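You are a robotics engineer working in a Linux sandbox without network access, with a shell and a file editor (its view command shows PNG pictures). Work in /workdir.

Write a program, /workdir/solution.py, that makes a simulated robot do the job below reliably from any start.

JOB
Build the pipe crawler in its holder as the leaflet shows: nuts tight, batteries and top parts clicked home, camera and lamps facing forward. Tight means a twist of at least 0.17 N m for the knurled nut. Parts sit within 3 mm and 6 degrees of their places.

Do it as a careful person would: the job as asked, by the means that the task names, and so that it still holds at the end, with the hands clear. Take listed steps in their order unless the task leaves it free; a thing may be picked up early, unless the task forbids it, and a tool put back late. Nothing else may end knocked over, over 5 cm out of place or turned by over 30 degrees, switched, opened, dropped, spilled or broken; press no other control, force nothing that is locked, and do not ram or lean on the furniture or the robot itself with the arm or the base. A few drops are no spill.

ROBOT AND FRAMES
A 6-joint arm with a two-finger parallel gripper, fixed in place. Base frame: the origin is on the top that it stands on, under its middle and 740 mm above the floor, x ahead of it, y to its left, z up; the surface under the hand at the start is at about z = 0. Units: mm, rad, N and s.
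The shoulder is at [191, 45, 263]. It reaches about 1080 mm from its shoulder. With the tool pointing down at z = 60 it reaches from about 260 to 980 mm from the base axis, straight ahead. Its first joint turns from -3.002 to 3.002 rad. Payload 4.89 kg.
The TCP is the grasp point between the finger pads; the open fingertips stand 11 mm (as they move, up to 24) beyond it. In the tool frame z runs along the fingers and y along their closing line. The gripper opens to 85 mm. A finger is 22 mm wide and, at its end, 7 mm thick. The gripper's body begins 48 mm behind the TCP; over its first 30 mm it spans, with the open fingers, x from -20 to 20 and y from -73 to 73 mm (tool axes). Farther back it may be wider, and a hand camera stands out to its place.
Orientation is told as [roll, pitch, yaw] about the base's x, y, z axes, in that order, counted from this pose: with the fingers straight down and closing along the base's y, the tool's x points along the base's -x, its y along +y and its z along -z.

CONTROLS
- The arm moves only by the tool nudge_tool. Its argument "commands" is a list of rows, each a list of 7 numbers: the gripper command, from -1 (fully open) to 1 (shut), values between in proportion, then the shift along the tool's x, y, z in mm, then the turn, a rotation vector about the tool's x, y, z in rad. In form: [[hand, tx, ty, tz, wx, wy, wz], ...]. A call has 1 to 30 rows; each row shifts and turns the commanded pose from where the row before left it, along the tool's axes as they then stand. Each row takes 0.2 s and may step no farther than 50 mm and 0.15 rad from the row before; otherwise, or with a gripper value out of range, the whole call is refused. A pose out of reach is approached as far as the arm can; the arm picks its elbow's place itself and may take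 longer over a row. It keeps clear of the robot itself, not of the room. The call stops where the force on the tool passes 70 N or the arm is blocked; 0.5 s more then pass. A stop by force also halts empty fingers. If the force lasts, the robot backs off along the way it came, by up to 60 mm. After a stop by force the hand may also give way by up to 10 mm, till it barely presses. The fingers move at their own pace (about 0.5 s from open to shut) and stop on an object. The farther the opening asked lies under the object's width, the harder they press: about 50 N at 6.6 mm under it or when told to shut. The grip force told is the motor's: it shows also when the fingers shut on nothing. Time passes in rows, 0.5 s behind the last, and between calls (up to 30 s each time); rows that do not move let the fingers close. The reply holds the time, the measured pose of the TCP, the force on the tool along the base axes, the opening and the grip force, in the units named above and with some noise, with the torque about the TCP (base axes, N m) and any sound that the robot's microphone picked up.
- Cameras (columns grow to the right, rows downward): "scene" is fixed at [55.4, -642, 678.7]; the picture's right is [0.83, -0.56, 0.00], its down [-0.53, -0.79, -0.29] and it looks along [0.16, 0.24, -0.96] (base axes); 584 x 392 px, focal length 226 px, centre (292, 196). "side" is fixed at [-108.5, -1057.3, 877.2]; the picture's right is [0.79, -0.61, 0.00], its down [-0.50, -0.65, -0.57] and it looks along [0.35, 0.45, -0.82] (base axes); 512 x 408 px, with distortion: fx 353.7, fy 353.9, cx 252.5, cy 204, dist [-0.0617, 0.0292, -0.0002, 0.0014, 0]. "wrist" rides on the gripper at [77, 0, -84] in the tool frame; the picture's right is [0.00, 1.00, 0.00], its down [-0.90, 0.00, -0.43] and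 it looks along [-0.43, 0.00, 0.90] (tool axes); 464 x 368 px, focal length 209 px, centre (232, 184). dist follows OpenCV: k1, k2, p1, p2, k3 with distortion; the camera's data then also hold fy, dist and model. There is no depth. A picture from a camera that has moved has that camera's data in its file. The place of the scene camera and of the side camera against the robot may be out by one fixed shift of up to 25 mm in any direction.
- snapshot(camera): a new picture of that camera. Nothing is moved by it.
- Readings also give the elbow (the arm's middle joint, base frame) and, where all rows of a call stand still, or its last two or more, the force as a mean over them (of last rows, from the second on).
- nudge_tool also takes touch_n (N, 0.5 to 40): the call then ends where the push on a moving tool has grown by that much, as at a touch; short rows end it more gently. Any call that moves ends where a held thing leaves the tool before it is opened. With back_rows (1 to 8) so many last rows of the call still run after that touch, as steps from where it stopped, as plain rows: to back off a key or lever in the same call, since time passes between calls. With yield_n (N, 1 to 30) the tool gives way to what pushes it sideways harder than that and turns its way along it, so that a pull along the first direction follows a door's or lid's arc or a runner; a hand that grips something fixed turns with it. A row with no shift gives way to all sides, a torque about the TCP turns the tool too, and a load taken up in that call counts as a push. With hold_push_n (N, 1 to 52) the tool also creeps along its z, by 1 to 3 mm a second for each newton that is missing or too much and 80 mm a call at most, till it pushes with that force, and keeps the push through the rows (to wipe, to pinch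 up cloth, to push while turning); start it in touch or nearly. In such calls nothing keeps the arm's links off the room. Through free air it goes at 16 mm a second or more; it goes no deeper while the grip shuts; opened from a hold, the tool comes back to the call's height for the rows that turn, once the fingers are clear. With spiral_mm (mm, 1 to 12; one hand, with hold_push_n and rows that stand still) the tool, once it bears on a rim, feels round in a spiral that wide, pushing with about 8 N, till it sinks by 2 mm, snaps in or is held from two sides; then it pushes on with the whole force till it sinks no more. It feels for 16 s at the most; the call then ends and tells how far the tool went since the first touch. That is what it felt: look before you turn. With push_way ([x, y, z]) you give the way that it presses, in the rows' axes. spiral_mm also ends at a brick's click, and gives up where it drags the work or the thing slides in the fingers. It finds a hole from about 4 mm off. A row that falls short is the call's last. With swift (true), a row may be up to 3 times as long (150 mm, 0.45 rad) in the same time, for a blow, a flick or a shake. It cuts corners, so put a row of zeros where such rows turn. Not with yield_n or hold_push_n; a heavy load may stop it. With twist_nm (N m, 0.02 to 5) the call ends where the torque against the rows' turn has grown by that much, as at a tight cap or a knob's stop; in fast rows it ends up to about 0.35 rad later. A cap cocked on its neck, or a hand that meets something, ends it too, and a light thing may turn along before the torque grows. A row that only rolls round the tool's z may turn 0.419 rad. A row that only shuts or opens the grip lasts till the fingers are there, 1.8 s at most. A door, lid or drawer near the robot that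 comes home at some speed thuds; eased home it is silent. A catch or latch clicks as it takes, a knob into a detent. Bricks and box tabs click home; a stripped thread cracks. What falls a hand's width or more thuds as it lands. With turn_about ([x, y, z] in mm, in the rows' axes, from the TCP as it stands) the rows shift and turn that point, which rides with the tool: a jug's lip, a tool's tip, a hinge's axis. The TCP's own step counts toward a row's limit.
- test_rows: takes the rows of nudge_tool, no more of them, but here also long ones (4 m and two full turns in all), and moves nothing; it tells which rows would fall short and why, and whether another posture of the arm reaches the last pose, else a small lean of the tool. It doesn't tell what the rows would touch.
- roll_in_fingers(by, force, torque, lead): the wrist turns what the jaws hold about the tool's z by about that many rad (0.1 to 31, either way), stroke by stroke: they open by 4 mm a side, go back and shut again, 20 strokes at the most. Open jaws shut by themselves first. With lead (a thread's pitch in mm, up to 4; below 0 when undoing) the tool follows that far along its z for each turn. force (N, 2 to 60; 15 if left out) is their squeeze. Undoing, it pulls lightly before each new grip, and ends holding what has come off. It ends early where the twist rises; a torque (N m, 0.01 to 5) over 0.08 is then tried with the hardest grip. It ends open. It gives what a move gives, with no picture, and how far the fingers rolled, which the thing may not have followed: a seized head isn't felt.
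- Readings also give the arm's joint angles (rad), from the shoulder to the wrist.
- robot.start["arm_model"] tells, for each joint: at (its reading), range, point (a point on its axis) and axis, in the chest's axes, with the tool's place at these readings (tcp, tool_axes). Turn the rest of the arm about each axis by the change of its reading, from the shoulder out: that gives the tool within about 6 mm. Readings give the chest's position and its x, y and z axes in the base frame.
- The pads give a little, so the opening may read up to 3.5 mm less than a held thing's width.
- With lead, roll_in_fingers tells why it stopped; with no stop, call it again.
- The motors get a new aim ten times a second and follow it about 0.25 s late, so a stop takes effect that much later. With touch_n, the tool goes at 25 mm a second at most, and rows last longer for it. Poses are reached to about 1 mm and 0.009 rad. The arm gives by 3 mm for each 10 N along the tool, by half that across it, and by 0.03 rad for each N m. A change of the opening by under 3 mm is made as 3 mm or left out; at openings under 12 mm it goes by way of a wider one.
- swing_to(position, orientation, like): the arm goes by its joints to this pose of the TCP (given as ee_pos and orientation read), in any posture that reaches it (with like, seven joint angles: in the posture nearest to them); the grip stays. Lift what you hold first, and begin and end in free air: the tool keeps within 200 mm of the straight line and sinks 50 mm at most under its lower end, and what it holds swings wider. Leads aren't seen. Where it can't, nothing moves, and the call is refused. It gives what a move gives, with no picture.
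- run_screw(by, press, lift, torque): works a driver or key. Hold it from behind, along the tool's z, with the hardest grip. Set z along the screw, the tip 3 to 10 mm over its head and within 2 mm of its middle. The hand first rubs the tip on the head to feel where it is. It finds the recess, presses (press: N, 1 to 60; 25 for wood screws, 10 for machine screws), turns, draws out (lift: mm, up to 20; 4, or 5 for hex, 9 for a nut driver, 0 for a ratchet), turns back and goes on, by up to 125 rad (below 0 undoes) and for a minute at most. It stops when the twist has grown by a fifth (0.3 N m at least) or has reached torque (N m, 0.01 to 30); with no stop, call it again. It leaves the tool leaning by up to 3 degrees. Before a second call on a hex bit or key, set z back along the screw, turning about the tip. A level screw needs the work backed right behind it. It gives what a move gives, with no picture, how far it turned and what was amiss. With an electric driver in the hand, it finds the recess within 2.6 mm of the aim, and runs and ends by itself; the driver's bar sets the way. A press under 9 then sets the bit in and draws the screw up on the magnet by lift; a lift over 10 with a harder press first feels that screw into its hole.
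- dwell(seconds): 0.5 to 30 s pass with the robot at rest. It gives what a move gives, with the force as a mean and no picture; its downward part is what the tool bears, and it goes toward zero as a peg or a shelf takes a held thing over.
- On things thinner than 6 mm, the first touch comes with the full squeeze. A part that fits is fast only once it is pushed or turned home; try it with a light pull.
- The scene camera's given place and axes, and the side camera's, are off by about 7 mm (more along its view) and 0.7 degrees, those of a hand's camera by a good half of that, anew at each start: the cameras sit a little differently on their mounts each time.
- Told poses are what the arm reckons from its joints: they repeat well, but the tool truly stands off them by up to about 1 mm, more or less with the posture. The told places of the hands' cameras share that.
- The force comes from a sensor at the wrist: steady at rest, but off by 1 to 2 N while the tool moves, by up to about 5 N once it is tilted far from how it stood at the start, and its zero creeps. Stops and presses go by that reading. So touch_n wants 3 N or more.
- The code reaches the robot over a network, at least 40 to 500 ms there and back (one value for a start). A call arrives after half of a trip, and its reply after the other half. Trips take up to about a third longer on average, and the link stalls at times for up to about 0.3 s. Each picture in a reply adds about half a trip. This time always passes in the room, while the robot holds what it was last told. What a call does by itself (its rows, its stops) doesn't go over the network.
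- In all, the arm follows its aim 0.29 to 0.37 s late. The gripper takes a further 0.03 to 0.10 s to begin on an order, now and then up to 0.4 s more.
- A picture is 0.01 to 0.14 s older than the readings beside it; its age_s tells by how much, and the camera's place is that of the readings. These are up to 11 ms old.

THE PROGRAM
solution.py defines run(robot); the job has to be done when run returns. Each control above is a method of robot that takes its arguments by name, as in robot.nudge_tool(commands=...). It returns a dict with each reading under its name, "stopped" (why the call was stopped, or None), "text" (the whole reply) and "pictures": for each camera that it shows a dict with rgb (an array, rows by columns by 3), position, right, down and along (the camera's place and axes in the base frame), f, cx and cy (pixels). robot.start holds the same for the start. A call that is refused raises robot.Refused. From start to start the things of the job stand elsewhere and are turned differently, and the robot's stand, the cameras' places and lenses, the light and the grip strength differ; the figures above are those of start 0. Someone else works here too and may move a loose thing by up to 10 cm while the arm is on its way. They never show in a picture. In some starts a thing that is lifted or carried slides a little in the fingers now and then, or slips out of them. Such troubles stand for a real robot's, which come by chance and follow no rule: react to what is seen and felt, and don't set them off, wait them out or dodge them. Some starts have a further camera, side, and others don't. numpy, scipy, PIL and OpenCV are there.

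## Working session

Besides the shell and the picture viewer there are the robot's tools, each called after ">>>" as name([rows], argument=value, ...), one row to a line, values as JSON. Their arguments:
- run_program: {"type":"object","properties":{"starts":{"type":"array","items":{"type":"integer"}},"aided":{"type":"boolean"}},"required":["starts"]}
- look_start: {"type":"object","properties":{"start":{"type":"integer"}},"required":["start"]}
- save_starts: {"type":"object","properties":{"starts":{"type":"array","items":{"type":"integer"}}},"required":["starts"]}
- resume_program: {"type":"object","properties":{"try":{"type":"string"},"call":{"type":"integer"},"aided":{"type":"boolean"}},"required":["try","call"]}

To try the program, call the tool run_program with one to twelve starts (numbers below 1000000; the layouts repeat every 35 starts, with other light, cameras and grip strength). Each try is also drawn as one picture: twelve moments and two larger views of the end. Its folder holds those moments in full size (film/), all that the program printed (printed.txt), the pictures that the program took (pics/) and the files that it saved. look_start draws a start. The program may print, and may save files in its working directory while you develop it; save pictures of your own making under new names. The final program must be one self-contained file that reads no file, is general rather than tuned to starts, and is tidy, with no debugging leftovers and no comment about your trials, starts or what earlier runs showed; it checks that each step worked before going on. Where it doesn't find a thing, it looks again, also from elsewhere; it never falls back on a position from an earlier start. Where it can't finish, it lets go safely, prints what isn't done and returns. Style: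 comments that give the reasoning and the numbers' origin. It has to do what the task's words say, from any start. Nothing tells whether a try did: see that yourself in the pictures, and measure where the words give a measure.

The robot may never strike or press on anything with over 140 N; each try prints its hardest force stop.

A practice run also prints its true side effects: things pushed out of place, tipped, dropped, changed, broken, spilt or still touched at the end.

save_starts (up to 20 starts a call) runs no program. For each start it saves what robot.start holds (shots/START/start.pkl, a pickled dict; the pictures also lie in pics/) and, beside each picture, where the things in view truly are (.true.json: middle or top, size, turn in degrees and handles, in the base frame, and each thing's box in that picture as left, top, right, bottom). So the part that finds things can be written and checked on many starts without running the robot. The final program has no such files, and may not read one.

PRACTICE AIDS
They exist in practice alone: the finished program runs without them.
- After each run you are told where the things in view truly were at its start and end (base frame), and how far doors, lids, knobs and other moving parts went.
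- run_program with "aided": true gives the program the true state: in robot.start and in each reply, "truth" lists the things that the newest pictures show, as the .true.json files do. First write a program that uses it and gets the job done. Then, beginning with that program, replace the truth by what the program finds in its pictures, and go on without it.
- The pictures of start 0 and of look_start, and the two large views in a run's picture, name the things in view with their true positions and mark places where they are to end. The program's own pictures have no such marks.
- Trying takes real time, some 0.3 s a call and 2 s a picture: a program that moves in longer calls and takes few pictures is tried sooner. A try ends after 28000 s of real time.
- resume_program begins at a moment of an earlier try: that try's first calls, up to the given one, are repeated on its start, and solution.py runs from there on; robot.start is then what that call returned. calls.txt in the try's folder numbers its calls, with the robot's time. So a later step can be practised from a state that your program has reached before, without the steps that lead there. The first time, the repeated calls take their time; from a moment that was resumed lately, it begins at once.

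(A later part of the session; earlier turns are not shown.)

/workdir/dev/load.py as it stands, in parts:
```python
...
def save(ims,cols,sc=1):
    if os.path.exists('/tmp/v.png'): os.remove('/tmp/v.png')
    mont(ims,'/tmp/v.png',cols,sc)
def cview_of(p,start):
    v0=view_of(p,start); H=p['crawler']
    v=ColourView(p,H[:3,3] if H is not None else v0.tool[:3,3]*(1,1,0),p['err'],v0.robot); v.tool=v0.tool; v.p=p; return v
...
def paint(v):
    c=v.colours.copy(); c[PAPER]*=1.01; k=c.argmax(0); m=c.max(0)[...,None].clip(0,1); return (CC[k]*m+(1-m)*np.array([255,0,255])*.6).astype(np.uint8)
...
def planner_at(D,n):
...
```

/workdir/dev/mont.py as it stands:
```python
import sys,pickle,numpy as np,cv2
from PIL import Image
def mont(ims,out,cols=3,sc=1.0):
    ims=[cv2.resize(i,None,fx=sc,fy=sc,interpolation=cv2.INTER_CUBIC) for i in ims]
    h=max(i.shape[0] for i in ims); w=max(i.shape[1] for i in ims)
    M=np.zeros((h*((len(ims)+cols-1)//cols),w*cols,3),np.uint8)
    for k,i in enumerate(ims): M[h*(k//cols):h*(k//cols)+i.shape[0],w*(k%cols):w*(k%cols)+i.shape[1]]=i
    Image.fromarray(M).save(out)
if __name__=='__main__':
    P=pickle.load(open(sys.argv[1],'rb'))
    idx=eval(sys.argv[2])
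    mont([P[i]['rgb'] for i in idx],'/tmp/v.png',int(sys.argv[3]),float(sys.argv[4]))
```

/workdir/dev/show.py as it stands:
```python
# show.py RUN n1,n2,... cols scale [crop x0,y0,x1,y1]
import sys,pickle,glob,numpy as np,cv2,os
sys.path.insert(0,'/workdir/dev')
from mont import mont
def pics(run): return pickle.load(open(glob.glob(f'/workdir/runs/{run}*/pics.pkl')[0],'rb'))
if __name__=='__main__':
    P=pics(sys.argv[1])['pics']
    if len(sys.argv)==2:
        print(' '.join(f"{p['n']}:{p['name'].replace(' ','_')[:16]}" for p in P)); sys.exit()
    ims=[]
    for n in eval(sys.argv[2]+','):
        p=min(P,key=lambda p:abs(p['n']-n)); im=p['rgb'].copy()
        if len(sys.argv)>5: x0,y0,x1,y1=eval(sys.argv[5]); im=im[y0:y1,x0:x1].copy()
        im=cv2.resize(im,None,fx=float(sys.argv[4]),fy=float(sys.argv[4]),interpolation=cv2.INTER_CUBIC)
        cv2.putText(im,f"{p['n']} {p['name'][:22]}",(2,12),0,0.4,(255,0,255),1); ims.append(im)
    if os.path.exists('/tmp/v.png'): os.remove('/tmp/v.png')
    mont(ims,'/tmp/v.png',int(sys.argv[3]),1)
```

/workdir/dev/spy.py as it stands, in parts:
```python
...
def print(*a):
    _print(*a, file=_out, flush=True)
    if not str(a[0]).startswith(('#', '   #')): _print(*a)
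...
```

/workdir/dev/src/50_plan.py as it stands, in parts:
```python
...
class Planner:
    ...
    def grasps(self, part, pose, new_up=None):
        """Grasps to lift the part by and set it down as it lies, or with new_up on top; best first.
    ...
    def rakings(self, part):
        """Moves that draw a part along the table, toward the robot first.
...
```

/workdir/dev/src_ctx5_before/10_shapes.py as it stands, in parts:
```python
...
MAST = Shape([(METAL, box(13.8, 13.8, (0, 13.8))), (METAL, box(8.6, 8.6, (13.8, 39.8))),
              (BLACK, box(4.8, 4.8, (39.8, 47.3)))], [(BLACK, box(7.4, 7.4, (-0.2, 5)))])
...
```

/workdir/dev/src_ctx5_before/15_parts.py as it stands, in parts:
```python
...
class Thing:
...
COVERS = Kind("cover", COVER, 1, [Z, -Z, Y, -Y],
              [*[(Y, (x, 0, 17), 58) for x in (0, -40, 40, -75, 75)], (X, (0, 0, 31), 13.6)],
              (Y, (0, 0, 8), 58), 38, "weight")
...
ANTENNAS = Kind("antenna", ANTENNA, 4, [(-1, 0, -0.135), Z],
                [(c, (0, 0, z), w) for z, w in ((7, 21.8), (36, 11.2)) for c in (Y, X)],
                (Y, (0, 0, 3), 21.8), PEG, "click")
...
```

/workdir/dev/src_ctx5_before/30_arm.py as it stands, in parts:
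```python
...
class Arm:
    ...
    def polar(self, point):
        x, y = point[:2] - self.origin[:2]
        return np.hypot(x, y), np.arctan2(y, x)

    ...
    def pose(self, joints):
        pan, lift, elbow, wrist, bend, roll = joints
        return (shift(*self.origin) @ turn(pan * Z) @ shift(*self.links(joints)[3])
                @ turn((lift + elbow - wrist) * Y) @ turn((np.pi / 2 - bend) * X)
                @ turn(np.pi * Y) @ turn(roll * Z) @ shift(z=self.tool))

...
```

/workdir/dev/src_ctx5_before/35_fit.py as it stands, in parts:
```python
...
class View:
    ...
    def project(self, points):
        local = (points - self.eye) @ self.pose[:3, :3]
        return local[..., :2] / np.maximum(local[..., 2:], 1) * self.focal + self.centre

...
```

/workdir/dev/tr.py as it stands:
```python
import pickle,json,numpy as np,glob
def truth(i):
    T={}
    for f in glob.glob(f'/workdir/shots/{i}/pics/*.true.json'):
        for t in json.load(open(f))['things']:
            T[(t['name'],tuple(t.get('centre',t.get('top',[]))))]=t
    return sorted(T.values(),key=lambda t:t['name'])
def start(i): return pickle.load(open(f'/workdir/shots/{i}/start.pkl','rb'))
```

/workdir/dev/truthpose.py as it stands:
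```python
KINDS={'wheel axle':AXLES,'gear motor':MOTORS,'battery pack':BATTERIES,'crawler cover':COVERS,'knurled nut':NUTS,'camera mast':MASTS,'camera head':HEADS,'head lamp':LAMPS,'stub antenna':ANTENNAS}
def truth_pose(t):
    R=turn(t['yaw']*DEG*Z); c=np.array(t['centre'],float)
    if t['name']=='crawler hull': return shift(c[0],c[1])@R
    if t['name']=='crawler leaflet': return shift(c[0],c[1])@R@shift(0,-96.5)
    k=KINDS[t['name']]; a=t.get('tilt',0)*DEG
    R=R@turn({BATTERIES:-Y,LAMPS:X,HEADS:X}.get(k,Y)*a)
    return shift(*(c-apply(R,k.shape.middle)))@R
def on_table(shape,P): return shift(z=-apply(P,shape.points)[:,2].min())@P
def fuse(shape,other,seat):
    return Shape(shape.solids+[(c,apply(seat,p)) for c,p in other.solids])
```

>>> run_program(starts=[141,145,147,149,150,152,156,162,164,172,173,174], aided=true)

```text
start 141: the program ran to its end; ended at 167 s after 56 calls; force stops 0; side effects: none; picture: runs/015_start141/film.png
truly, at the start (base frame, mm): wheel axle middle [473.0, -435.0, 33.0], turned -21.0 degrees; wheel axle middle [454.0, -98.0, 33.0], turned 135.0 degrees; gear motor middle [488.0, -10.0, 19.0], turned -33.0 degrees; crawler cover middle [625.0, -534.0, 18.0], turned -139.0 degrees; battery pack middle [315.0, -80.0, 12.0], turned 158.0 degrees; knurled nut middle [726.0, -529.0, 8.0], turned -65.0 degrees; battery pack middle [473.0, -284.0, 12.0], turned -24.0 degrees; knurled nut middle [759.0, -575.0, 8.0], turned 49.0 degrees; camera mast middle [893.0, -544.0, 12.0], turned -94.0 degrees; camera head middle [778.0, -394.0, 16.0], turned -47.0 degrees; head lamp middle [709.0, -224.0, 10.0], turned -178.0 degrees; head lamp middle [762.0, -669.0, 10.0], turned 75.0 degrees; stub antenna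 middle [888.0, -271.0, 8.0], turned 154.0 degrees; crawler hull middle [594.0, -283.0, 52.0], turned -45.0 degrees; crawler leaflet middle [648.0, 35.0, 133.0], turned -45.0 degrees
truly, at the end (base frame, mm): wheel axle middle [473.0, -435.0, 33.0], turned -21.0 degrees; wheel axle middle [454.0, -98.0, 33.0], turned 135.0 degrees; gear motor middle [488.0, -10.0, 19.0], turned -33.0 degrees; crawler cover middle [625.0, -534.0, 18.0], turned -139.0 degrees; battery pack middle [315.0, -80.0, 12.0], turned 158.0 degrees; knurled nut middle [726.0, -529.0, 8.0], turned -65.0 degrees; battery pack middle [473.0, -284.0, 12.0], turned -24.0 degrees; knurled nut middle [759.0, -575.0, 8.0], turned 49.0 degrees; camera mast middle [320.0, -301.0, 12.0], turned 60.0 degrees; camera head middle [778.0, -394.0, 16.0], turned -47.0 degrees; head lamp middle [709.0, -224.0, 10.0], turned -178.0 degrees; head lamp middle [633.0, -177.0, 10.0], turned 29.0 degrees; stub antenna middle [888.0, -271.0, 8.0], turned 154.0 degrees; crawler hull middle [594.0, -283.0, 52.0], turned -45.0 degrees; crawler leaflet middle [648.0, 35.0, 133.0], turned -45.0 degrees
the crawler is built
cpu 52 pics 19

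start 145: the program ran to its end; ended at 148 s after 58 calls; force stops 0; side effects: none; picture: runs/015_start145/film.png
truly, at the start (base frame, mm): wheel axle middle [465.0, -288.0, 33.0], turned -81.0 degrees; wheel axle middle [418.0, -146.0, 33.0], turned 42.0 degrees; gear motor middle [644.0, -72.0, 19.0], turned 55.0 degrees; crawler cover middle [992.0, -387.0, 18.0], turned 35.0 degrees; battery pack middle [527.0, -52.0, 12.0], turned -3.0 degrees; knurled nut middle [838.0, -223.0, 8.0], turned -8.0 degrees; battery pack middle [383.0, 20.0, 12.0], turned -28.0 degrees; knurled nut middle [732.0, -195.0, 8.0], turned 56.0 degrees; camera mast middle [789.0, -348.0, 12.0], turned 95.0 degrees; camera head middle [698.0, -568.0, 16.0], turned -42.0 degrees; head lamp middle [650.0, -491.0, 10.0], turned 39.0 degrees; head lamp middle [919.0, -545.0, 10.0], turned 36.0 degrees; stub antenna middle [692.0, -422.0, 8.0], turned -158.0 degrees; crawler leaflet middle [702.0, 79.0, 133.0], turned -46.0 degrees; crawler hull middle [629.0, -247.0, 52.0], turned -45.0 degrees
truly, at the end (base frame, mm): wheel axle middle [465.0, -288.0, 33.0], turned -81.0 degrees; wheel axle middle [418.0, -146.0, 33.0], turned 42.0 degrees; gear motor middle [644.0, -72.0, 19.0], turned 55.0 degrees; crawler cover middle [520.0, -422.0, 18.0], turned -180.0 degrees; battery pack middle [527.0, -52.0, 12.0], turned -3.0 degrees; knurled nut middle [838.0, -223.0, 8.0], turned -8.0 degrees; battery pack middle [383.0, 20.0, 12.0], turned -28.0 degrees; knurled nut middle [732.0, -195.0, 8.0], turned 56.0 degrees; camera mast middle [789.0, -348.0, 12.0], turned 95.0 degrees; camera head middle [698.0, -568.0, 16.0], turned -42.0 degrees; head lamp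 middle [650.0, -491.0, 10.0], turned 39.0 degrees; head lamp middle [766.0, -249.0, 10.0], turned 30.0 degrees; stub antenna middle [692.0, -422.0, 8.0], turned -158.0 degrees; crawler hull middle [629.0, -247.0, 52.0], turned -45.0 degrees; crawler leaflet middle [702.0, 79.0, 133.0], turned -46.0 degrees
the crawler is built
cpu 36 pics 20

start 147: the program ran to its end; ended at 153 s after 59 calls; force stops 0; side effects: none; picture: runs/015_start147/film.png
truly, at the start (base frame, mm): wheel axle middle [614.0, -383.0, 33.0], turned 173.0 degrees; wheel axle middle [458.0, -331.0, 33.0], turned 25.0 degrees; gear motor middle [413.0, -47.0, 19.0], turned 118.0 degrees; crawler cover middle [853.0, -351.0, 18.0], turned -46.0 degrees; battery pack middle [471.0, 8.0, 12.0], turned -142.0 degrees; knurled nut middle [931.0, -189.0, 8.0], turned 90.0 degrees; battery pack middle [411.0, 72.0, 12.0], turned 34.0 degrees; knurled nut middle [724.0, -145.0, 8.0], turned 69.0 degrees; camera mast middle [922.0, -543.0, 12.0], turned -2.0 degrees; camera head middle [760.0, -424.0, 16.0], turned 130.0 degrees; head lamp middle [805.0, -98.0, 10.0], turned 44.0 degrees; head lamp middle [752.0, -210.0, 10.0], turned -140.0 degrees; stub antenna middle [834.0, -671.0, 8.0], turned 41.0 degrees; crawler leaflet middle [613.0, 175.0, 133.0], turned -48.0 degrees; crawler hull middle [594.0, -212.0, 52.0], turned -45.0 degrees
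truly, at the end (base frame, mm): wheel axle middle [614.0, -383.0, 33.0], turned 173.0 degrees; wheel axle middle [458.0, -331.0, 33.0], turned 25.0 degrees; gear motor middle [413.0, -47.0, 19.0], turned 118.0 degrees; crawler cover middle [853.0, -351.0, 18.0], turned -46.0 degrees; battery pack middle [471.0, 8.0, 12.0], turned -142.0 degrees; knurled nut middle [931.0, -189.0, 8.0], turned 90.0 degrees; battery pack middle [411.0, 72.0, 12.0], turned 34.0 degrees; knurled nut middle [724.0, -145.0, 8.0], turned 69.0 degrees; camera mast middle [650.0, -107.0, 12.0], turned -61.0 degrees; camera head middle [760.0, -424.0, 16.0], turned 130.0 degrees; head lamp middle [805.0, -98.0, 10.0], turned 44.0 degrees; head lamp middle [752.0, -210.0, 10.0], turned -140.0 degrees; stub antenna middle [834.0, -671.0, 8.0], turned 41.0 degrees; crawler hull middle [594.0, -212.0, 52.0], turned -45.0 degrees; crawler leaflet middle [613.0, 175.0, 133.0], turned -48.0 degrees
the crawler is built
cpu 40 pics 24

start 149: the program ran to its end; ended at 211 s after 64 calls; force stops 0; side effects: pc mast is still touched; picture: runs/015_start149/film.png
truly, at the start (base frame, mm): wheel axle middle [460.0, -414.0, 33.0], turned -88.0 degrees; wheel axle middle [341.0, -2.0, 33.0], turned 172.0 degrees; gear motor middle [423.0, -154.0, 19.0], turned -118.0 degrees; crawler cover middle [850.0, -405.0, 18.0], turned 34.0 degrees; battery pack middle [550.0, -140.0, 12.0], turned -146.0 degrees; knurled nut middle [812.0, -174.0, 8.0], turned 117.0 degrees; battery pack middle [284.0, -284.0, 12.0], turned -156.0 degrees; knurled nut middle [691.0, -610.0, 8.0], turned 25.0 degrees; camera mast middle [926.0, -538.0, 12.0], turned 24.0 degrees; camera head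 middle [718.0, -246.0, 16.0], turned -25.0 degrees; head lamp middle [699.0, -670.0, 10.0], turned -43.0 degrees; head lamp middle [769.0, -665.0, 10.0], turned -3.0 degrees; stub antenna middle [613.0, -502.0, 8.0], turned -130.0 degrees; crawler hull middle [594.0, -283.0, 52.0], turned -45.0 degrees
truly, at the end (base frame, mm): wheel axle middle [460.0, -414.0, 33.0], turned -88.0 degrees; wheel axle middle [341.0, -2.0, 33.0], turned 172.0 degrees; gear motor middle [423.0, -154.0, 19.0], turned -118.0 degrees; crawler cover middle [850.0, -405.0, 18.0], turned 34.0 degrees; battery pack middle [550.0, -140.0, 12.0], turned -146.0 degrees; knurled nut middle [812.0, -174.0, 8.0], turned 117.0 degrees; battery pack middle [284.0, -284.0, 12.0], turned -156.0 degrees; knurled nut middle [691.0, -610.0, 8.0], turned 25.0 degrees; camera mast middle [902.0, -546.0, 93.0], turned 19.0 degrees; camera head middle [718.0, -246.0, 16.0], turned -25.0 degrees; head lamp middle [699.0, -670.0, 10.0], turned -43.0 degrees; head lamp middle [769.0, -665.0, 10.0], turned -3.0 degrees; stub antenna middle [613.0, -502.0, 8.0], turned -130.0 degrees; parts bin middle [1202.0, -452.0, 63.0], turned -42.0 degrees; crawler hull middle [594.0, -283.0, 52.0], turned -45.0 degrees
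Traceback (most recent call last):
  File "solution.py", line 1833, in run
    try: inner(Spy(robot))
         ~~~~~^^^^^^^^^^^^
  File "solution.py", line 1762, in run
    builder.build()
    ~~~~~~~~~~~~~^^
  File "solution.py", line 1883, in _far
    if not self.attempt(part, nm): say('NO MOVE'); break
           ~~~~~~~~~~~~^^^^^^^^^^
  File "solution.py", line 1706, in attempt
    self.take(move)
    ~~~~~~~~~^^^^^^
  File "solution.py", line 1824, in new
    if show: say(name, *show(self, out, before, *a), f'cpu {time.process_time() - t0:.0f}' * (time.process_time() - t0 > 3))
                        ~~~~^^^^^^^^^^^^^^^^^^^^^^^
  File "solution.py", line 1856, in <lambda>
    traced('take', lambda s, o, c, m: ('move' if m.seat is None else 'seat', 'LODGED' * m.lodged, 'gap', s.hand.gap, 'of', m.grasp.width, 'play %.0f' % m.grasp.play * (m.grasp.play > 0), 'r %.0f' % s.arm.polar(m.source[:3, 3])[0], 'DARING' * s.plan.daring))
                                                                                                                                          ~~~~~~~~~~~~~~~~~~~~~~~~~~~^~~~~~~~~~~~~~~~~~~~
TypeError: can't multiply sequence by non-int of type 'numpy.bool'

cpu 125 pics 29

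start 150: the program ran to its end; ended at 105 s after 39 calls; force stops 0; side effects: pc lamp0 is still touched; picture: runs/015_start150/film.png
truly, at the start (base frame, mm): wheel axle middle [790.0, -218.0, 33.0], turned -18.0 degrees; wheel axle middle [499.0, -90.0, 33.0], turned -40.0 degrees; gear motor middle [401.0, -253.0, 19.0], turned 111.0 degrees; crawler cover middle [560.0, -493.0, 18.0], turned 136.0 degrees; battery pack middle [526.0, -319.0, 12.0], turned -114.0 degrees; knurled nut middle [865.0, -402.0, 8.0], turned 119.0 degrees; battery pack middle [420.0, 80.0, 12.0], turned 63.0 degrees; knurled nut middle [980.0, -227.0, 8.0], turned 68.0 degrees; camera mast middle [803.0, -368.0, 12.0], turned 82.0 degrees; camera head middle [627.0, -66.0, 16.0], turned 15.0 degrees; head lamp middle [837.0, -709.0, 10.0], turned -158.0 degrees; head lamp middle [848.0, -508.0, 10.0], turned -80.0 degrees; stub antenna middle [748.0, -496.0, 8.0], turned -11.0 degrees; crawler leaflet middle [673.0, 101.0, 133.0], turned -43.0 degrees; crawler hull middle [629.0, -247.0, 52.0], turned -45.0 degrees
truly, at the end (base frame, mm): wheel axle middle [790.0, -218.0, 33.0], turned -18.0 degrees; wheel axle middle [499.0, -90.0, 33.0], turned -40.0 degrees; gear motor middle [401.0, -253.0, 19.0], turned 111.0 degrees; crawler cover middle [560.0, -493.0, 18.0], turned 136.0 degrees; battery pack middle [526.0, -319.0, 12.0], turned -114.0 degrees; knurled nut middle [865.0, -402.0, 8.0], turned 119.0 degrees; battery pack middle [420.0, 80.0, 12.0], turned 63.0 degrees; knurled nut middle [980.0, -227.0, 8.0], turned 68.0 degrees; camera mast middle [803.0, -368.0, 12.0], turned 82.0 degrees; camera head middle [627.0, -66.0, 16.0], turned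 15.0 degrees; head lamp middle [823.0, -686.0, 89.0], turned -145.0 degrees; head lamp middle [848.0, -508.0, 10.0], turned -80.0 degrees; stub antenna middle [748.0, -496.0, 8.0], turned -11.0 degrees
Traceback (most recent call last):
  File "solution.py", line 1833, in run
    try: inner(Spy(robot))
         ~~~~~^^^^^^^^^^^^
  File "solution.py", line 1762, in run
    builder.build()
    ~~~~~~~~~~~~~^^
  File "solution.py", line 1883, in _far
    if not self.attempt(part, nm): say('NO MOVE'); break
           ~~~~~~~~~~~~^^^^^^^^^^
  File "solution.py", line 1706, in attempt
    self.take(move)
    ~~~~~~~~~^^^^^^
  File "solution.py", line 1824, in new
    if show: say(name, *show(self, out, before, *a), f'cpu {time.process_time() - t0:.0f}' * (time.process_time() - t0 > 3))
                        ~~~~^^^^^^^^^^^^^^^^^^^^^^^
  File "solution.py", line 1856, in <lambda>
    traced('take', lambda s, o, c, m: ('move' if m.seat is None else 'seat', 'LODGED' * m.lodged, 'gap', s.hand.gap, 'of', m.grasp.width, 'play %.0f' % m.grasp.play * (m.grasp.play > 0), 'r %.0f' % s.arm.polar(m.source[:3, 3])[0], 'DARING' * s.plan.daring))
                                                                                                                                          ~~~~~~~~~~~~~~~~~~~~~~~~~~~^~~~~~~~~~~~~~~~~~~~
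TypeError: can't multiply sequence by non-int of type 'numpy.bool'

cpu 36 pics 17

start 152: the program ran to its end; ended at 200 s after 79 calls; force stops 0; side effects: pc lamp1 is still touched; picture: runs/015_start152/film.png
truly, at the start (base frame, mm): wheel axle middle [498.0, -308.0, 33.0], turned 42.0 degrees; wheel axle middle [312.0, -1.0, 33.0], turned -70.0 degrees; gear motor middle [644.0, -112.0, 19.0], turned 159.0 degrees; crawler cover middle [848.0, -204.0, 18.0], turned 116.0 degrees; battery pack middle [612.0, -381.0, 12.0], turned -32.0 degrees; knurled nut middle [756.0, -679.0, 8.0], turned 31.0 degrees; battery pack middle [459.0, -146.0, 12.0], turned 69.0 degrees; knurled nut middle [830.0, -406.0, 8.0], turned -65.0 degrees; camera mast middle [905.0, -531.0, 12.0], turned -26.0 degrees; camera head middle [598.0, -599.0, 16.0], turned -30.0 degrees; head lamp middle [710.0, -443.0, 10.0], turned 146.0 degrees; head lamp middle [996.0, -482.0, 10.0], turned -62.0 degrees; stub antenna middle [748.0, -387.0, 8.0], turned 94.0 degrees
truly, at the end (base frame, mm): wheel axle middle [498.0, -308.0, 33.0], turned 42.0 degrees; wheel axle middle [312.0, -1.0, 33.0], turned -70.0 degrees; gear motor middle [644.0, -112.0, 19.0], turned 159.0 degrees; crawler cover middle [848.0, -204.0, 18.0], turned 116.0 degrees; battery pack middle [612.0, -381.0, 12.0], turned -32.0 degrees; knurled nut middle [539.0, -476.0, 8.0], turned 21.0 degrees; battery pack middle [459.0, -146.0, 12.0], turned 69.0 degrees; knurled nut middle [830.0, -406.0, 8.0], turned -65.0 degrees; camera mast middle [653.0, -500.0, 12.0], turned 1.0 degrees; camera head middle [598.0, -599.0, 16.0], turned -30.0 degrees; head lamp middle [710.0, -443.0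, 10.0], turned 146.0 degrees; head lamp middle [973.0, -464.0, 90.0], turned -62.0 degrees; stub antenna middle [748.0, -387.0, 8.0], turned 94.0 degrees; parts bin middle [1238.0, -417.0, 63.0], turned -42.0 degrees; crawler hull middle [629.0, -247.0, 52.0], turned -45.0 degrees
knurled nut: the fingers missed it
Traceback (most recent call last):
  File "solution.py", line 1833, in run
    try: inner(Spy(robot))
         ~~~~~^^^^^^^^^^^^
  File "solution.py", line 1762, in run
    builder.build()
    ~~~~~~~~~~~~~^^
  File "solution.py", line 1883, in _far
    if not self.attempt(part, nm): say('NO MOVE'); break
           ~~~~~~~~~~~~^^^^^^^^^^
  File "solution.py", line 1706, in attempt
    self.take(move)
    ~~~~~~~~~^^^^^^
  File "solution.py", line 1824, in new
    if show: say(name, *show(self, out, before, *a), f'cpu {time.process_time() - t0:.0f}' * (time.process_time() - t0 > 3))
                        ~~~~^^^^^^^^^^^^^^^^^^^^^^^
  File "solution.py", line 1856, in <lambda>
    traced('take', lambda s, o, c, m: ('move' if m.seat is None else 'seat', 'LODGED' * m.lodged, 'gap', s.hand.gap, 'of', m.grasp.width, 'play %.0f' % m.grasp.play * (m.grasp.play > 0), 'r %.0f' % s.arm.polar(m.source[:3, 3])[0], 'DARING' * s.plan.daring))
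                                                                                                                                          ~~~~~~~~~~~~~~~~~~~~~~~~~~~^~~~~~~~~~~~~~~~~~~~
TypeError: can't multiply sequence by non-int of type 'numpy.bool'

cpu 45 pics 27

start 156: the simulator could not run this start; take another

start 162: the program ran to its end; ended at 151 s after 63 calls; force stops 0; side effects: none; picture: runs/015_start162/film.png
truly, at the start (base frame, mm): wheel axle middle [429.0, -60.0, 33.0], turned -138.0 degrees; wheel axle middle [329.0, 113.0, 33.0], turned -31.0 degrees; gear motor middle [355.0, -167.0, 19.0], turned -121.0 degrees; crawler cover middle [919.0, -210.0, 18.0], turned 48.0 degrees; battery pack middle [581.0, -109.0, 12.0], turned 48.0 degrees; knurled nut middle [436.0, -296.0, 8.0], turned 100.0 degrees; battery pack middle [455.0, 30.0, 12.0], turned 66.0 degrees; knurled nut middle [501.0, -267.0, 8.0], turned 124.0 degrees; camera mast middle [632.0, -677.0, 12.0], turned -175.0 degrees; camera head middle [563.0, -365.0, 16.0], turned -169.0 degrees; head lamp middle [829.0, -425.0, 10.0], turned 48.0 degrees; head lamp middle [832.0, -504.0, 10.0], turned 160.0 degrees; stub antenna middle [920.0, -501.0, 8.0], turned 38.0 degrees; crawler hull middle [629.0, -247.0, 52.0], turned -45.0 degrees
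truly, at the end (base frame, mm): wheel axle middle [429.0, -60.0, 33.0], turned -138.0 degrees; wheel axle middle [329.0, 113.0, 33.0], turned -31.0 degrees; gear motor middle [355.0, -167.0, 19.0], turned -121.0 degrees; crawler cover middle [919.0, -210.0, 18.0], turned 48.0 degrees; battery pack middle [581.0, -109.0, 12.0], turned 48.0 degrees; knurled nut middle [436.0, -296.0, 8.0], turned 100.0 degrees; battery pack middle [455.0, 30.0, 12.0], turned 66.0 degrees; knurled nut middle [501.0, -267.0, 8.0], turned 124.0 degrees; camera mast middle [632.0, -677.0, 12.0], turned -175.0 degrees; camera head middle [563.0, -365.0, 16.0], turned -169.0 degrees; head lamp middle [829.0, -425.0, 10.0], turned 48.0 degrees; head lamp middle [832.0, -504.0, 10.0], turned 160.0 degrees; stub antenna middle [654.0, -501.0, 8.0], turned 0.0 degrees; crawler hull middle [629.0, -247.0, 52.0], turned -45.0 degrees
the crawler is built
cpu 33 pics 24

start 164: the program ran to its end; ended at 174 s after 63 calls; force stops 0; side effects: none; picture: runs/015_start164/film.png
truly, at the start (base frame, mm): wheel axle middle [404.0, -153.0, 33.0], turned 172.0 degrees; wheel axle middle [346.0, -484.0, 33.0], turned 69.0 degrees; gear motor middle [402.0, -14.0, 19.0], turned 155.0 degrees; crawler cover middle [906.0, -584.0, 18.0], turned -106.0 degrees; battery pack middle [715.0, -339.0, 12.0], turned -116.0 degrees; knurled nut middle [766.0, -435.0, 8.0], turned -153.0 degrees; battery pack middle [239.0, -315.0, 12.0], turned 143.0 degrees; knurled nut middle [408.0, -381.0, 8.0], turned -82.0 degrees; camera mast middle [669.0, -777.0, 12.0], turned 28.0 degrees; camera head middle [546.0, -549.0, 16.0], turned -104.0 degrees; head lamp middle [465.0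, -414.0, 10.0], turned -84.0 degrees; head lamp middle [588.0, -437.0, 10.0], turned 173.0 degrees; stub antenna middle [564.0, -721.0, 8.0], turned -56.0 degrees; crawler leaflet middle [683.0, -56.0, 133.0], turned -51.0 degrees; crawler hull middle [559.0, -318.0, 52.0], turned -45.0 degrees
truly, at the end (base frame, mm): wheel axle middle [404.0, -153.0, 33.0], turned 172.0 degrees; wheel axle middle [346.0, -484.0, 33.0], turned 69.0 degrees; gear motor middle [402.0, -14.0, 19.0], turned 155.0 degrees; crawler cover middle [906.0, -584.0, 18.0], turned -106.0 degrees; battery pack middle [715.0, -339.0, 12.0], turned -116.0 degrees; knurled nut middle [766.0, -435.0, 8.0], turned -153.0 degrees; battery pack middle [239.0, -315.0, 12.0], turned 143.0 degrees; knurled nut middle [408.0, -381.0, 8.0], turned -82.0 degrees; camera mast middle [673.0, -475.0, 12.0], turned 150.0 degrees; camera head middle [546.0, -549.0, 16.0], turned -104.0 degrees; head lamp middle [465.0, -414.0, 10.0], turned -84.0 degrees; head lamp middle [588.0, -437.0, 10.0], turned 173.0 degrees; stub antenna middle [564.0, -721.0, 8.0], turned -56.0 degrees; crawler hull middle [559.0, -318.0, 52.0], turned -45.0 degrees; crawler leaflet middle [683.0, -56.0, 133.0], turned -51.0 degrees
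the crawler is built
cpu 45 pics 25

start 172: the program ran to its end; ended at 121 s after 44 calls; force stops 0; side effects: none; picture: runs/015_start172/film.png
truly, at the start (base frame, mm): wheel axle middle [368.0, -219.0, 33.0], turned 159.0 degrees; wheel axle middle [363.0, -9.0, 33.0], turned -30.0 degrees; gear motor middle [523.0, -30.0, 19.0], turned -60.0 degrees; crawler cover middle [904.0, -312.0, 18.0], turned -40.0 degrees; battery pack middle [479.0, -342.0, 12.0], turned -171.0 degrees; knurled nut middle [495.0, -461.0, 8.0], turned 63.0 degrees; battery pack middle [600.0, -403.0, 12.0], turned 44.0 degrees; knurled nut middle [762.0, -428.0, 8.0], turned -149.0 degrees; camera mast middle [744.0, -297.0, 12.0], turned 126.0 degrees; camera head middle [837.0, -615.0, 16.0], turned -21.0 degrees; head lamp middle [580.0, -556.0, 10.0], turned 138.0 degrees; head lamp middle [756.0, -162.0, 10.0], turned -111.0 degrees; stub antenna middle [738.0, -583.0, 8.0], turned -53.0 degrees; crawler hull middle [594.0, -283.0, 52.0], turned -45.0 degrees; crawler leaflet middle [662.0, 94.0, 133.0], turned -43.0 degrees
truly, at the end (base frame, mm): wheel axle middle [368.0, -219.0, 33.0], turned 159.0 degrees; wheel axle middle [363.0, -9.0, 33.0], turned -30.0 degrees; gear motor middle [523.0, -30.0, 19.0], turned -60.0 degrees; crawler cover middle [904.0, -312.0, 18.0], turned -40.0 degrees; battery pack middle [479.0, -342.0, 12.0], turned -171.0 degrees; knurled nut middle [495.0, -461.0, 8.0], turned 63.0 degrees; battery pack middle [600.0, -403.0, 12.0], turned 44.0 degrees; knurled nut middle [762.0, -428.0, 8.0], turned -149.0 degrees; camera mast middle [744.0, -297.0, 12.0], turned 126.0 degrees; camera head middle [673.0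, -475.0, 16.0], turned -30.0 degrees; head lamp middle [580.0, -556.0, 10.0], turned 138.0 degrees; head lamp middle [756.0, -162.0, 10.0], turned -111.0 degrees; stub antenna middle [738.0, -583.0, 8.0], turned -53.0 degrees; crawler hull middle [594.0, -283.0, 52.0], turned -45.0 degrees
the crawler is built
cpu 33 pics 17

start 173: the program ran to its end; ended at 227 s after 76 calls; force stops 0; side effects: none; picture: runs/015_start173/film.png
truly, at the start (base frame, mm): wheel axle middle [169.0, -366.0, 33.0], turned 161.0 degrees; wheel axle middle [321.0, -474.0, 33.0], turned -159.0 degrees; gear motor middle [269.0, -209.0, 19.0], turned -161.0 degrees; crawler cover middle [786.0, -564.0, 18.0], turned 46.0 degrees; battery pack middle [432.0, -573.0, 12.0], turned 135.0 degrees; knurled nut middle [516.0, -750.0, 8.0], turned -111.0 degrees; battery pack middle [458.0, -189.0, 12.0], turned -146.0 degrees; knurled nut middle [552.0, -524.0, 8.0], turned 135.0 degrees; camera mast middle [807.0, -710.0, 12.0], turned -57.0 degrees; camera head middle [694.0, -417.0, 16.0], turned 98.0 degrees; head lamp middle [412.0, -701.0, 10.0], turned -153.0 degrees; head lamp middle [596.0, -330.0, 10.0], turned 71.0 degrees; stub antenna middle [634.0, -468.0, 8.0], turned 37.0 degrees; crawler leaflet middle [549.0, -38.0, 133.0], turned -47.0 degrees; crawler hull middle [488.0, -389.0, 52.0], turned -45.0 degrees
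truly, at the end (base frame, mm): wheel axle middle [169.0, -366.0, 33.0], turned 161.0 degrees; wheel axle middle [321.0, -474.0, 33.0], turned -159.0 degrees; gear motor middle [269.0, -209.0, 19.0], turned -161.0 degrees; crawler cover middle [786.0, -564.0, 18.0], turned 46.0 degrees; battery pack middle [432.0, -573.0, 12.0], turned 135.0 degrees; knurled nut middle [516.0, -750.0, 8.0], turned -111.0 degrees; battery pack middle [458.0, -189.0, 12.0], turned -146.0 degrees; knurled nut middle [552.0, -524.0, 8.0], turned 135.0 degrees; camera mast middle [511.0, -626.0, 12.0], turned 0.0 degrees; camera head middle [694.0, -417.0, 16.0], turned 98.0 degrees; head lamp middle [412.0, -701.0, 10.0], turned -153.0 degrees; head lamp middle [596.0, -330.0, 10.0], turned 71.0 degrees; stub antenna middle [634.0, -468.0, 8.0], turned 37.0 degrees; crawler hull middle [488.0, -389.0, 52.0], turned -45.0 degrees
the crawler is built
cpu 52 pics 32

start 174: the program ran to its end; ended at 114 s after 44 calls; force stops 0; side effects: none; picture: runs/015_start174/film.png
truly, at the start (base frame, mm): wheel axle middle [499.0, -442.0, 33.0], turned -59.0 degrees; wheel axle middle [248.0, -159.0, 33.0], turned 57.0 degrees; gear motor middle [580.0, -96.0, 19.0], turned 113.0 degrees; crawler cover middle [878.0, -344.0, 18.0], turned -60.0 degrees; battery pack middle [666.0, -145.0, 12.0], turned 25.0 degrees; knurled nut middle [708.0, -658.0, 8.0], turned 31.0 degrees; battery pack middle [419.0, -16.0, 12.0], turned 136.0 degrees; knurled nut middle [685.0, -249.0, 8.0], turned -96.0 degrees; camera mast middle [748.0, -382.0, 12.0], turned -70.0 degrees; camera head middle [700.0, -465.0, 16.0], turned -139.0 degrees; head lamp middle [792.0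, -556.0, 10.0], turned 171.0 degrees; head lamp middle [614.0, -441.0, 10.0], turned 96.0 degrees; stub antenna middle [869.0, -652.0, 8.0], turned -19.0 degrees; crawler hull middle [559.0, -247.0, 52.0], turned -45.0 degrees; crawler leaflet middle [719.0, 11.0, 133.0], turned -42.0 degrees
truly, at the end (base frame, mm): wheel axle middle [499.0, -442.0, 33.0], turned -59.0 degrees; wheel axle middle [248.0, -159.0, 33.0], turned 57.0 degrees; gear motor middle [580.0, -96.0, 19.0], turned 113.0 degrees; crawler cover middle [878.0, -344.0, 18.0], turned -60.0 degrees; battery pack middle [666.0, -145.0, 12.0], turned 25.0 degrees; knurled nut middle [708.0, -658.0, 8.0], turned 31.0 degrees; battery pack middle [419.0, -16.0, 12.0], turned 136.0 degrees; knurled nut middle [685.0, -249.0, 8.0], turned -96.0 degrees; camera mast middle [748.0, -382.0, 12.0], turned -70.0 degrees; camera head middle [700.0, -465.0, 16.0], turned -139.0 degrees; head lamp middle [792.0, -556.0, 10.0], turned 171.0 degrees; head lamp middle [614.0, -441.0, 10.0], turned 96.0 degrees; stub antenna middle [448.0, -354.0, 8.0], turned 1.0 degrees; crawler hull middle [559.0, -247.0, 52.0], turned -45.0 degrees
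the crawler is built
cpu 35 pics 17
```

```bash
cd /workdir; sed -i "s/'play %.0f' % m.grasp.play \* (m.grasp.play > 0)/'play %.0f' % m.grasp.play * bool(m.grasp.play > 0)/" dev/spy.py; for s in 141 145 147 149 150 152 162 164 172 173 174; do echo "== $s"; sed -n '/FAR/,/Traceback/p' runs/015_start$s/log.txt | cut -c1-200; done
```

```text
== 141
#32 t=62 FAR camera mast 993
#32 t=62 plan  closing [0. 0. 1.] lean 50 w 47.3 69.3
#34 t=99 locate camera mast [0.56, 0.56] True err [-1.2  0.7 -0.2] 1deg tilt 101/101 z 12 
   #36 clasp gap 48.0 lean 50 force 52.7
#37 t=109 take move  gap 48.0 of 47.3  r 982  
#44 t=129 result err [ 1.  -2.2 -0.4] 0deg tilt 101/101 z 12
#44 t=129 FAR head lamp 968
#44 t=129 plan  closing [1. 0. 0.] lean 35 w 24 46
#46 t=138 locate head lamp [0.64, 0.64] True err [-0.1 -0.6 -0.1] 1deg tilt 90/90 z 10 
   #48 clasp gap 24.0 lean 35 force 53.3
#49 t=148 take move  gap 24.0 of 24  r 959  
#56 t=166 result err [ 0.2 -0.4 -0. ] 1deg tilt 90/90 z 10
the crawler is built
cpu 52 pics 19
== 145
#34 t=56 FAR cover 1010
#34 t=56 plan  closing [ 0. -1.  0.] lean 42 w 58 80
#36 t=89 locate cover [0.83, 0.83] True err [-0.2 -1.7 -0.7] 0deg tilt 0/0 z 18 
   #38 clasp gap 58.0 lean 42 force 45.7
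#39 t=99 take move  gap 58.0 of 58  r 1010  
#46 t=118 result err [ 1.4  0.5 -0.6] 0deg tilt 0/0 z 18
#46 t=118 FAR head lamp 1018
#46 t=118 plan  closing [1. 0. 0.] lean 42 w 24 46
#48 t=122 locate head lamp [0.74, 0.75] True err [ 0.1 -1.9 -0. ] 0deg tilt 90/90 z 10 
   #50 clasp gap 24.0 lean 42 force 45.9
#51 t=131 take move  gap 24.0 of 24  r 1005  
#58 t=147 result err [ 1.  -1.2 -0. ] 0deg tilt 90/90 z 10
the crawler is built
cpu 36 pics 20
== 147
#47 t=117 FAR camera mast 1019
#47 t=117 plan  closing [0. 1. 0.] lean 35 w 27.6 49.6
#49 t=127 locate camera mast [0.52, 0.5] True err [ 0.7  1.2 -0.2] 1deg tilt 101/101 z 12 
   #51 clasp gap 28.1 lean 35 force 59.7
#52 t=136 take move  gap 28.1 of 27.6  r 999  
#59 t=153 result err [ 0.2 -0.3 -0.4] 1deg tilt 101/101 z 12
#59 t=153 FAR antenna 1024
#59 t=153 NO MOVE
the crawler is built
cpu 40 pics 24
== 149
#47 t=111 FAR camera mast 1019
#47 t=111 plan  closing [-0.04  0.98  0.19] lean 35 w 27.6 53.43972435438752
#49 t=148 locate camera mast [0.44, 0.45] False err [-0.7  0.5 -0.2] 0deg tilt 101/101 z 12 
#59 t=168 study camera mast [ 922. -541.   15.] [0.16, 0.57, 0.45, 0.36, 0.16] err [-0.6  0.5 -0.2] 0deg tilt 101/101 z 12 cpu 13
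#59 t=168 find camera mast err [-0.6  0.5 -0.2] 0deg tilt 101/101 z 12 [ 925. -537.   12.] cpu 14
#59 t=168 plan  closing [-0.04  0.98  0.19] lean 35 w 27.6 53.43972435438752
#61 t=202 locate camera mast [0.44, 0.45] True err [-0.4  0.7 -0.2] 1deg tilt 101/101 z 12 
   #63 clasp gap 28.1 lean 35 force 51.0
Traceback (most recent call last):
== 150
#34 t=62 FAR head lamp 1052
#34 t=62 plan  closing [-0.98 -0.    0.19] lean 42 w 24 49.83972435438753
#36 t=95 locate head lamp [0.77, 0.77] True err [ 0.5 -0.1 -0. ] 1deg tilt 90/90 z 10 
   #38 clasp gap 24.0 lean 42 force 59.2
Traceback (most recent call last):
== 152
#34 t=63 FAR knurled nut 971
#34 t=63 plan  closing [0. 1. 0.] lean 28 w 25.4 47.4
#36 t=97 locate knurled nut [0.75, 0.75] True err [-0.3  1.3 -0.5] 0deg tilt 0/0 z 8 
   #38 clasp gap 0.0 lean 28 force 44.7
knurled nut: the fingers missed it
#40 t=107 recover 
#50 t=128 study knurled nut [ 709. -701.    7.] [0.77, 0.0, 0.25, 0.0, 0.77] err [-0.2  1.1 -0.6] 0deg tilt 0/0 z 8 
#50 t=128 find knurled nut err [-0.2  1.1 -0.6] 0deg tilt 0/0 z 8 [ 708. -700.    7.] 
#50 t=128 plan  closing [0. 1. 0.] lean 35 w 25.4 47.4
#52 t=132 locate knurled nut [0.76, 0.75] True err [ 0.2  1.2 -0.7] 0deg tilt 0/0 z 8 
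   #54 clasp gap 23.2 lean 35 force 62.9
#55 t=141 take move  gap 23.2 of 25.4  r 954  
#62 t=157 result err [ 1.   1.2 -0.4] 0deg tilt 0/0 z 8
#62 t=157 FAR camera mast 997
#62 t=157 plan  closing [0. 1. 0.] lean 21 w 27.6 49.6
#64 t=161 locate camera mast [0.53, 0.53] True err [ 0.4  0.7 -0.2] 1deg tilt 102/101 z 12 
   #66 clasp gap 28.0 lean 21 force 62.2
#67 t=170 take move  gap 28.0 of 27.6  r 975  
#74 t=186 result err [-0.1  0.6 -0.4] 1deg tilt 101/101 z 12
#74 t=186 FAR head lamp 1053
#74 t=186 plan  closing [-0.37  0.   -0.93] lean 42 w 27.7 57.37944870877505
#76 t=190 locate head lamp [0.73, 0.73] True err [ 0.4  0.9 -0.1] 2deg tilt 90/90 z 10 
   #78 clasp gap 33.6 lean 42 force 62.3
Traceback (most recent call last):
== 162
#34 t=59 FAR antenna 994
#34 t=59 plan raked closing [-0.13 -0.32  0.94] lean 30 w 0 0
#36 t=87 locate antenna [0.78, 0.79] True err [-1.2 -0.2  0.6] 1deg tilt 98/98 z 8 
#40 t=101 rake 
#51 t=124 study antenna [ 889. -434.   16.] [0.76, 0.76, 0.8] err [-1.9  1.   0.7] 1deg tilt 98/98 z 8 
#51 t=124 find antenna err [-1.9  1.   0.7] 1deg tilt 98/98 z 8 [ 907. -437.    9.] 
#51 t=124 plan  closing [0. 1. 0.] lean 14 w 21.8 43.8
#53 t=128 locate antenna [0.73, 0.57] True err [-1.5  1.2  0.6] 1deg tilt 98/98 z 8 
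   #55 clasp gap 22.0 lean 14 force 52.5
#56 t=136 take move  gap 22.0 of 21.8  r 927  
#63 t=151 result err [-1.2  1.6  0.8] 0deg tilt 98/98 z 8
the crawler is built
cpu 33 pics 24
== 164
#51 t=137 FAR cover 1028
#51 t=137 NO MOVE
#51 t=137 FAR camera mast 987
#51 t=137 plan  closing [0. 0. 1.] lean 30 w 47.3 69.3
#53 t=148 locate camera mast [0.55, 0.55] True err [ 0.8 -0.7 -0.3] 0deg tilt 101/101 z 12 
   #55 clasp gap 47.9 lean 30 force 63.3
#56 t=157 take move  gap 47.9 of 47.3  r 984  
#63 t=174 result err [-0.7 -0.3 -0.4] 0deg tilt 101/101 z 12
the crawler is built
cpu 45 pics 25
== 172
#32 t=63 FAR camera head 990
#32 t=63 plan  closing [ 0.  0. -1.] lean 21 w 40 62
#34 t=94 locate camera head [0.8, 0.8] True err [-0.2  0.4 -0.2] 1deg tilt 90/90 z 16 
   #36 clasp gap 40.0 lean 21 force 51.4
#37 t=104 take move  gap 40.0 of 40  r 983  
#44 t=120 result err [-0.9 -0.1 -0. ] 0deg tilt 90/90 z 16
the crawler is built
cpu 33 pics 17
== 173
#51 t=144 FAR camera mast 1030
#51 t=144 plan  closing [0. 1. 0.] lean 28 w 27.6 49.6
#53 t=152 locate camera mast [0.34, 0.34] False err [-0.3  0.7 -0.2] 0deg tilt 101/101 z 12 
#64 t=181 study camera mast [ 811. -709.   15.] [0.55, 0.53, 0.52, 0.4, 0.2] err [-0.   1.2 -0.4] 0deg tilt 101/101 z 12 cpu 12
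#64 t=181 find camera mast err [-0.   1.2 -0.4] 0deg tilt 101/101 z 12 [ 807. -709.   12.] cpu 14
#64 t=181 plan  closing [0. 1. 0.] lean 28 w 27.6 49.6
#66 t=197 locate camera mast [0.36, 0.34] True err [ 3.2 -4.6 -0.4] 1deg tilt 101/101 z 12 !! 
   #68 clasp gap 28.1 lean 28 force 57.3
#69 t=208 take move  gap 28.1 of 27.6  r 1014  
#76 t=226 result err [ 6.2  0.2 -0.4] 0deg tilt 101/101 z 12 !!
the crawler is built
cpu 52 pics 32
== 174
#32 t=55 FAR antenna 1040
#32 t=55 plan  closing [0. 1. 0.] lean 35 w 21.8 43.8
#34 t=87 locate antenna [0.7, 0.69] True err [-0.2 -0.7  0.9] 1deg tilt 98/98 z 8 
   #36 clasp gap 22.0 lean 35 force 70.0
#37 t=96 take move  gap 22.0 of 21.8  r 1014  
#44 t=114 result err [-0.3 -0.   0.8] 1deg tilt 98/98 z 8
the crawler is built
cpu 35 pics 17
```

```bash
cd /workdir/dev; ./py <<'EOF'
from load import *
for run,n,kind in (('015_start147',59,ANTENNAS),('015_start164',51,COVERS)):
    D=pics(run); P,p=planner_at(D,n)
    if any(x.pose is None for x in P.loose): print('unknown',[x.kind.name for x in P.loose if x.pose is None])
    part=next(x for x in P.loose if x.kind is kind)
    print(run,P.arm.polar(part.middle),[t.pose[:3,3] for t in P.fixed])
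    t0=time.time(); R=list(itertools.islice(P.rakings(part),8)); print(len(R),time.time()-t0)
    for m in R: print(m.target[:3,3]-m.source[:3,3], next(P.grasps(part,m.target),None) is not None)
EOF
```

```text
015_start147 (np.float64(1023.6604296774725), np.float64(-0.7137105198415031)) [array([0., 0., 0.]), array([551.31, 111.17,   0.7 ]), array([551.31, 111.17,   0.7 ]), array([1231.5 , -380.1 ,    0.01])]
1 0.2503931522369385
[-43.78  78.63   0.  ] False
unknown ['battery pack']
015_start164 (np.float64(1027.5563090151172), np.float64(-0.6043209942658596)) [array([0., 0., 0.]), array([ 611.65, -112.  ,    0.63]), array([ 611.65, -112.  ,    0.63]), array([1184.05, -489.27,    0.01])]
3 0.5268638134002686
[-74.06  51.14   0.  ] True
[-52.1   73.38   0.  ] True
[-87.08  22.72   0.  ] True
```

```bash
cd /workdir/dev; ./py <<'EOF'
from load import *
ims=[]
for run,n in (('015_start173',53),('015_start149',49),('015_start147',49),('015_start141',34)):
    D=pics(run); p=min(D['pics'],key=lambda p:abs(p['n']-n)); v=cview_of(p,D['start'])
    t=[t for t in p['truth'] if t['name']=='camera mast'][0]; T=Thing(MAST,on_table(MAST,truth_pose(t)))
    c=v.project(T.middle).astype(int); sl=np.s_[max(c[1]-45,0):c[1]+45,max(c[0]-45,0):c[0]+45]
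    a=cv2.resize(v.rgb.astype(np.uint8)[sl],(360,360),interpolation=cv2.INTER_CUBIC); b=cv2.resize(paint(v)[sl],(360,360),interpolation=cv2.INTER_NEAREST)
    ims.append((a,b))
save([a for a,b in ims]+[b for a,b in ims],4)
EOF
```

```text
(no output)
```

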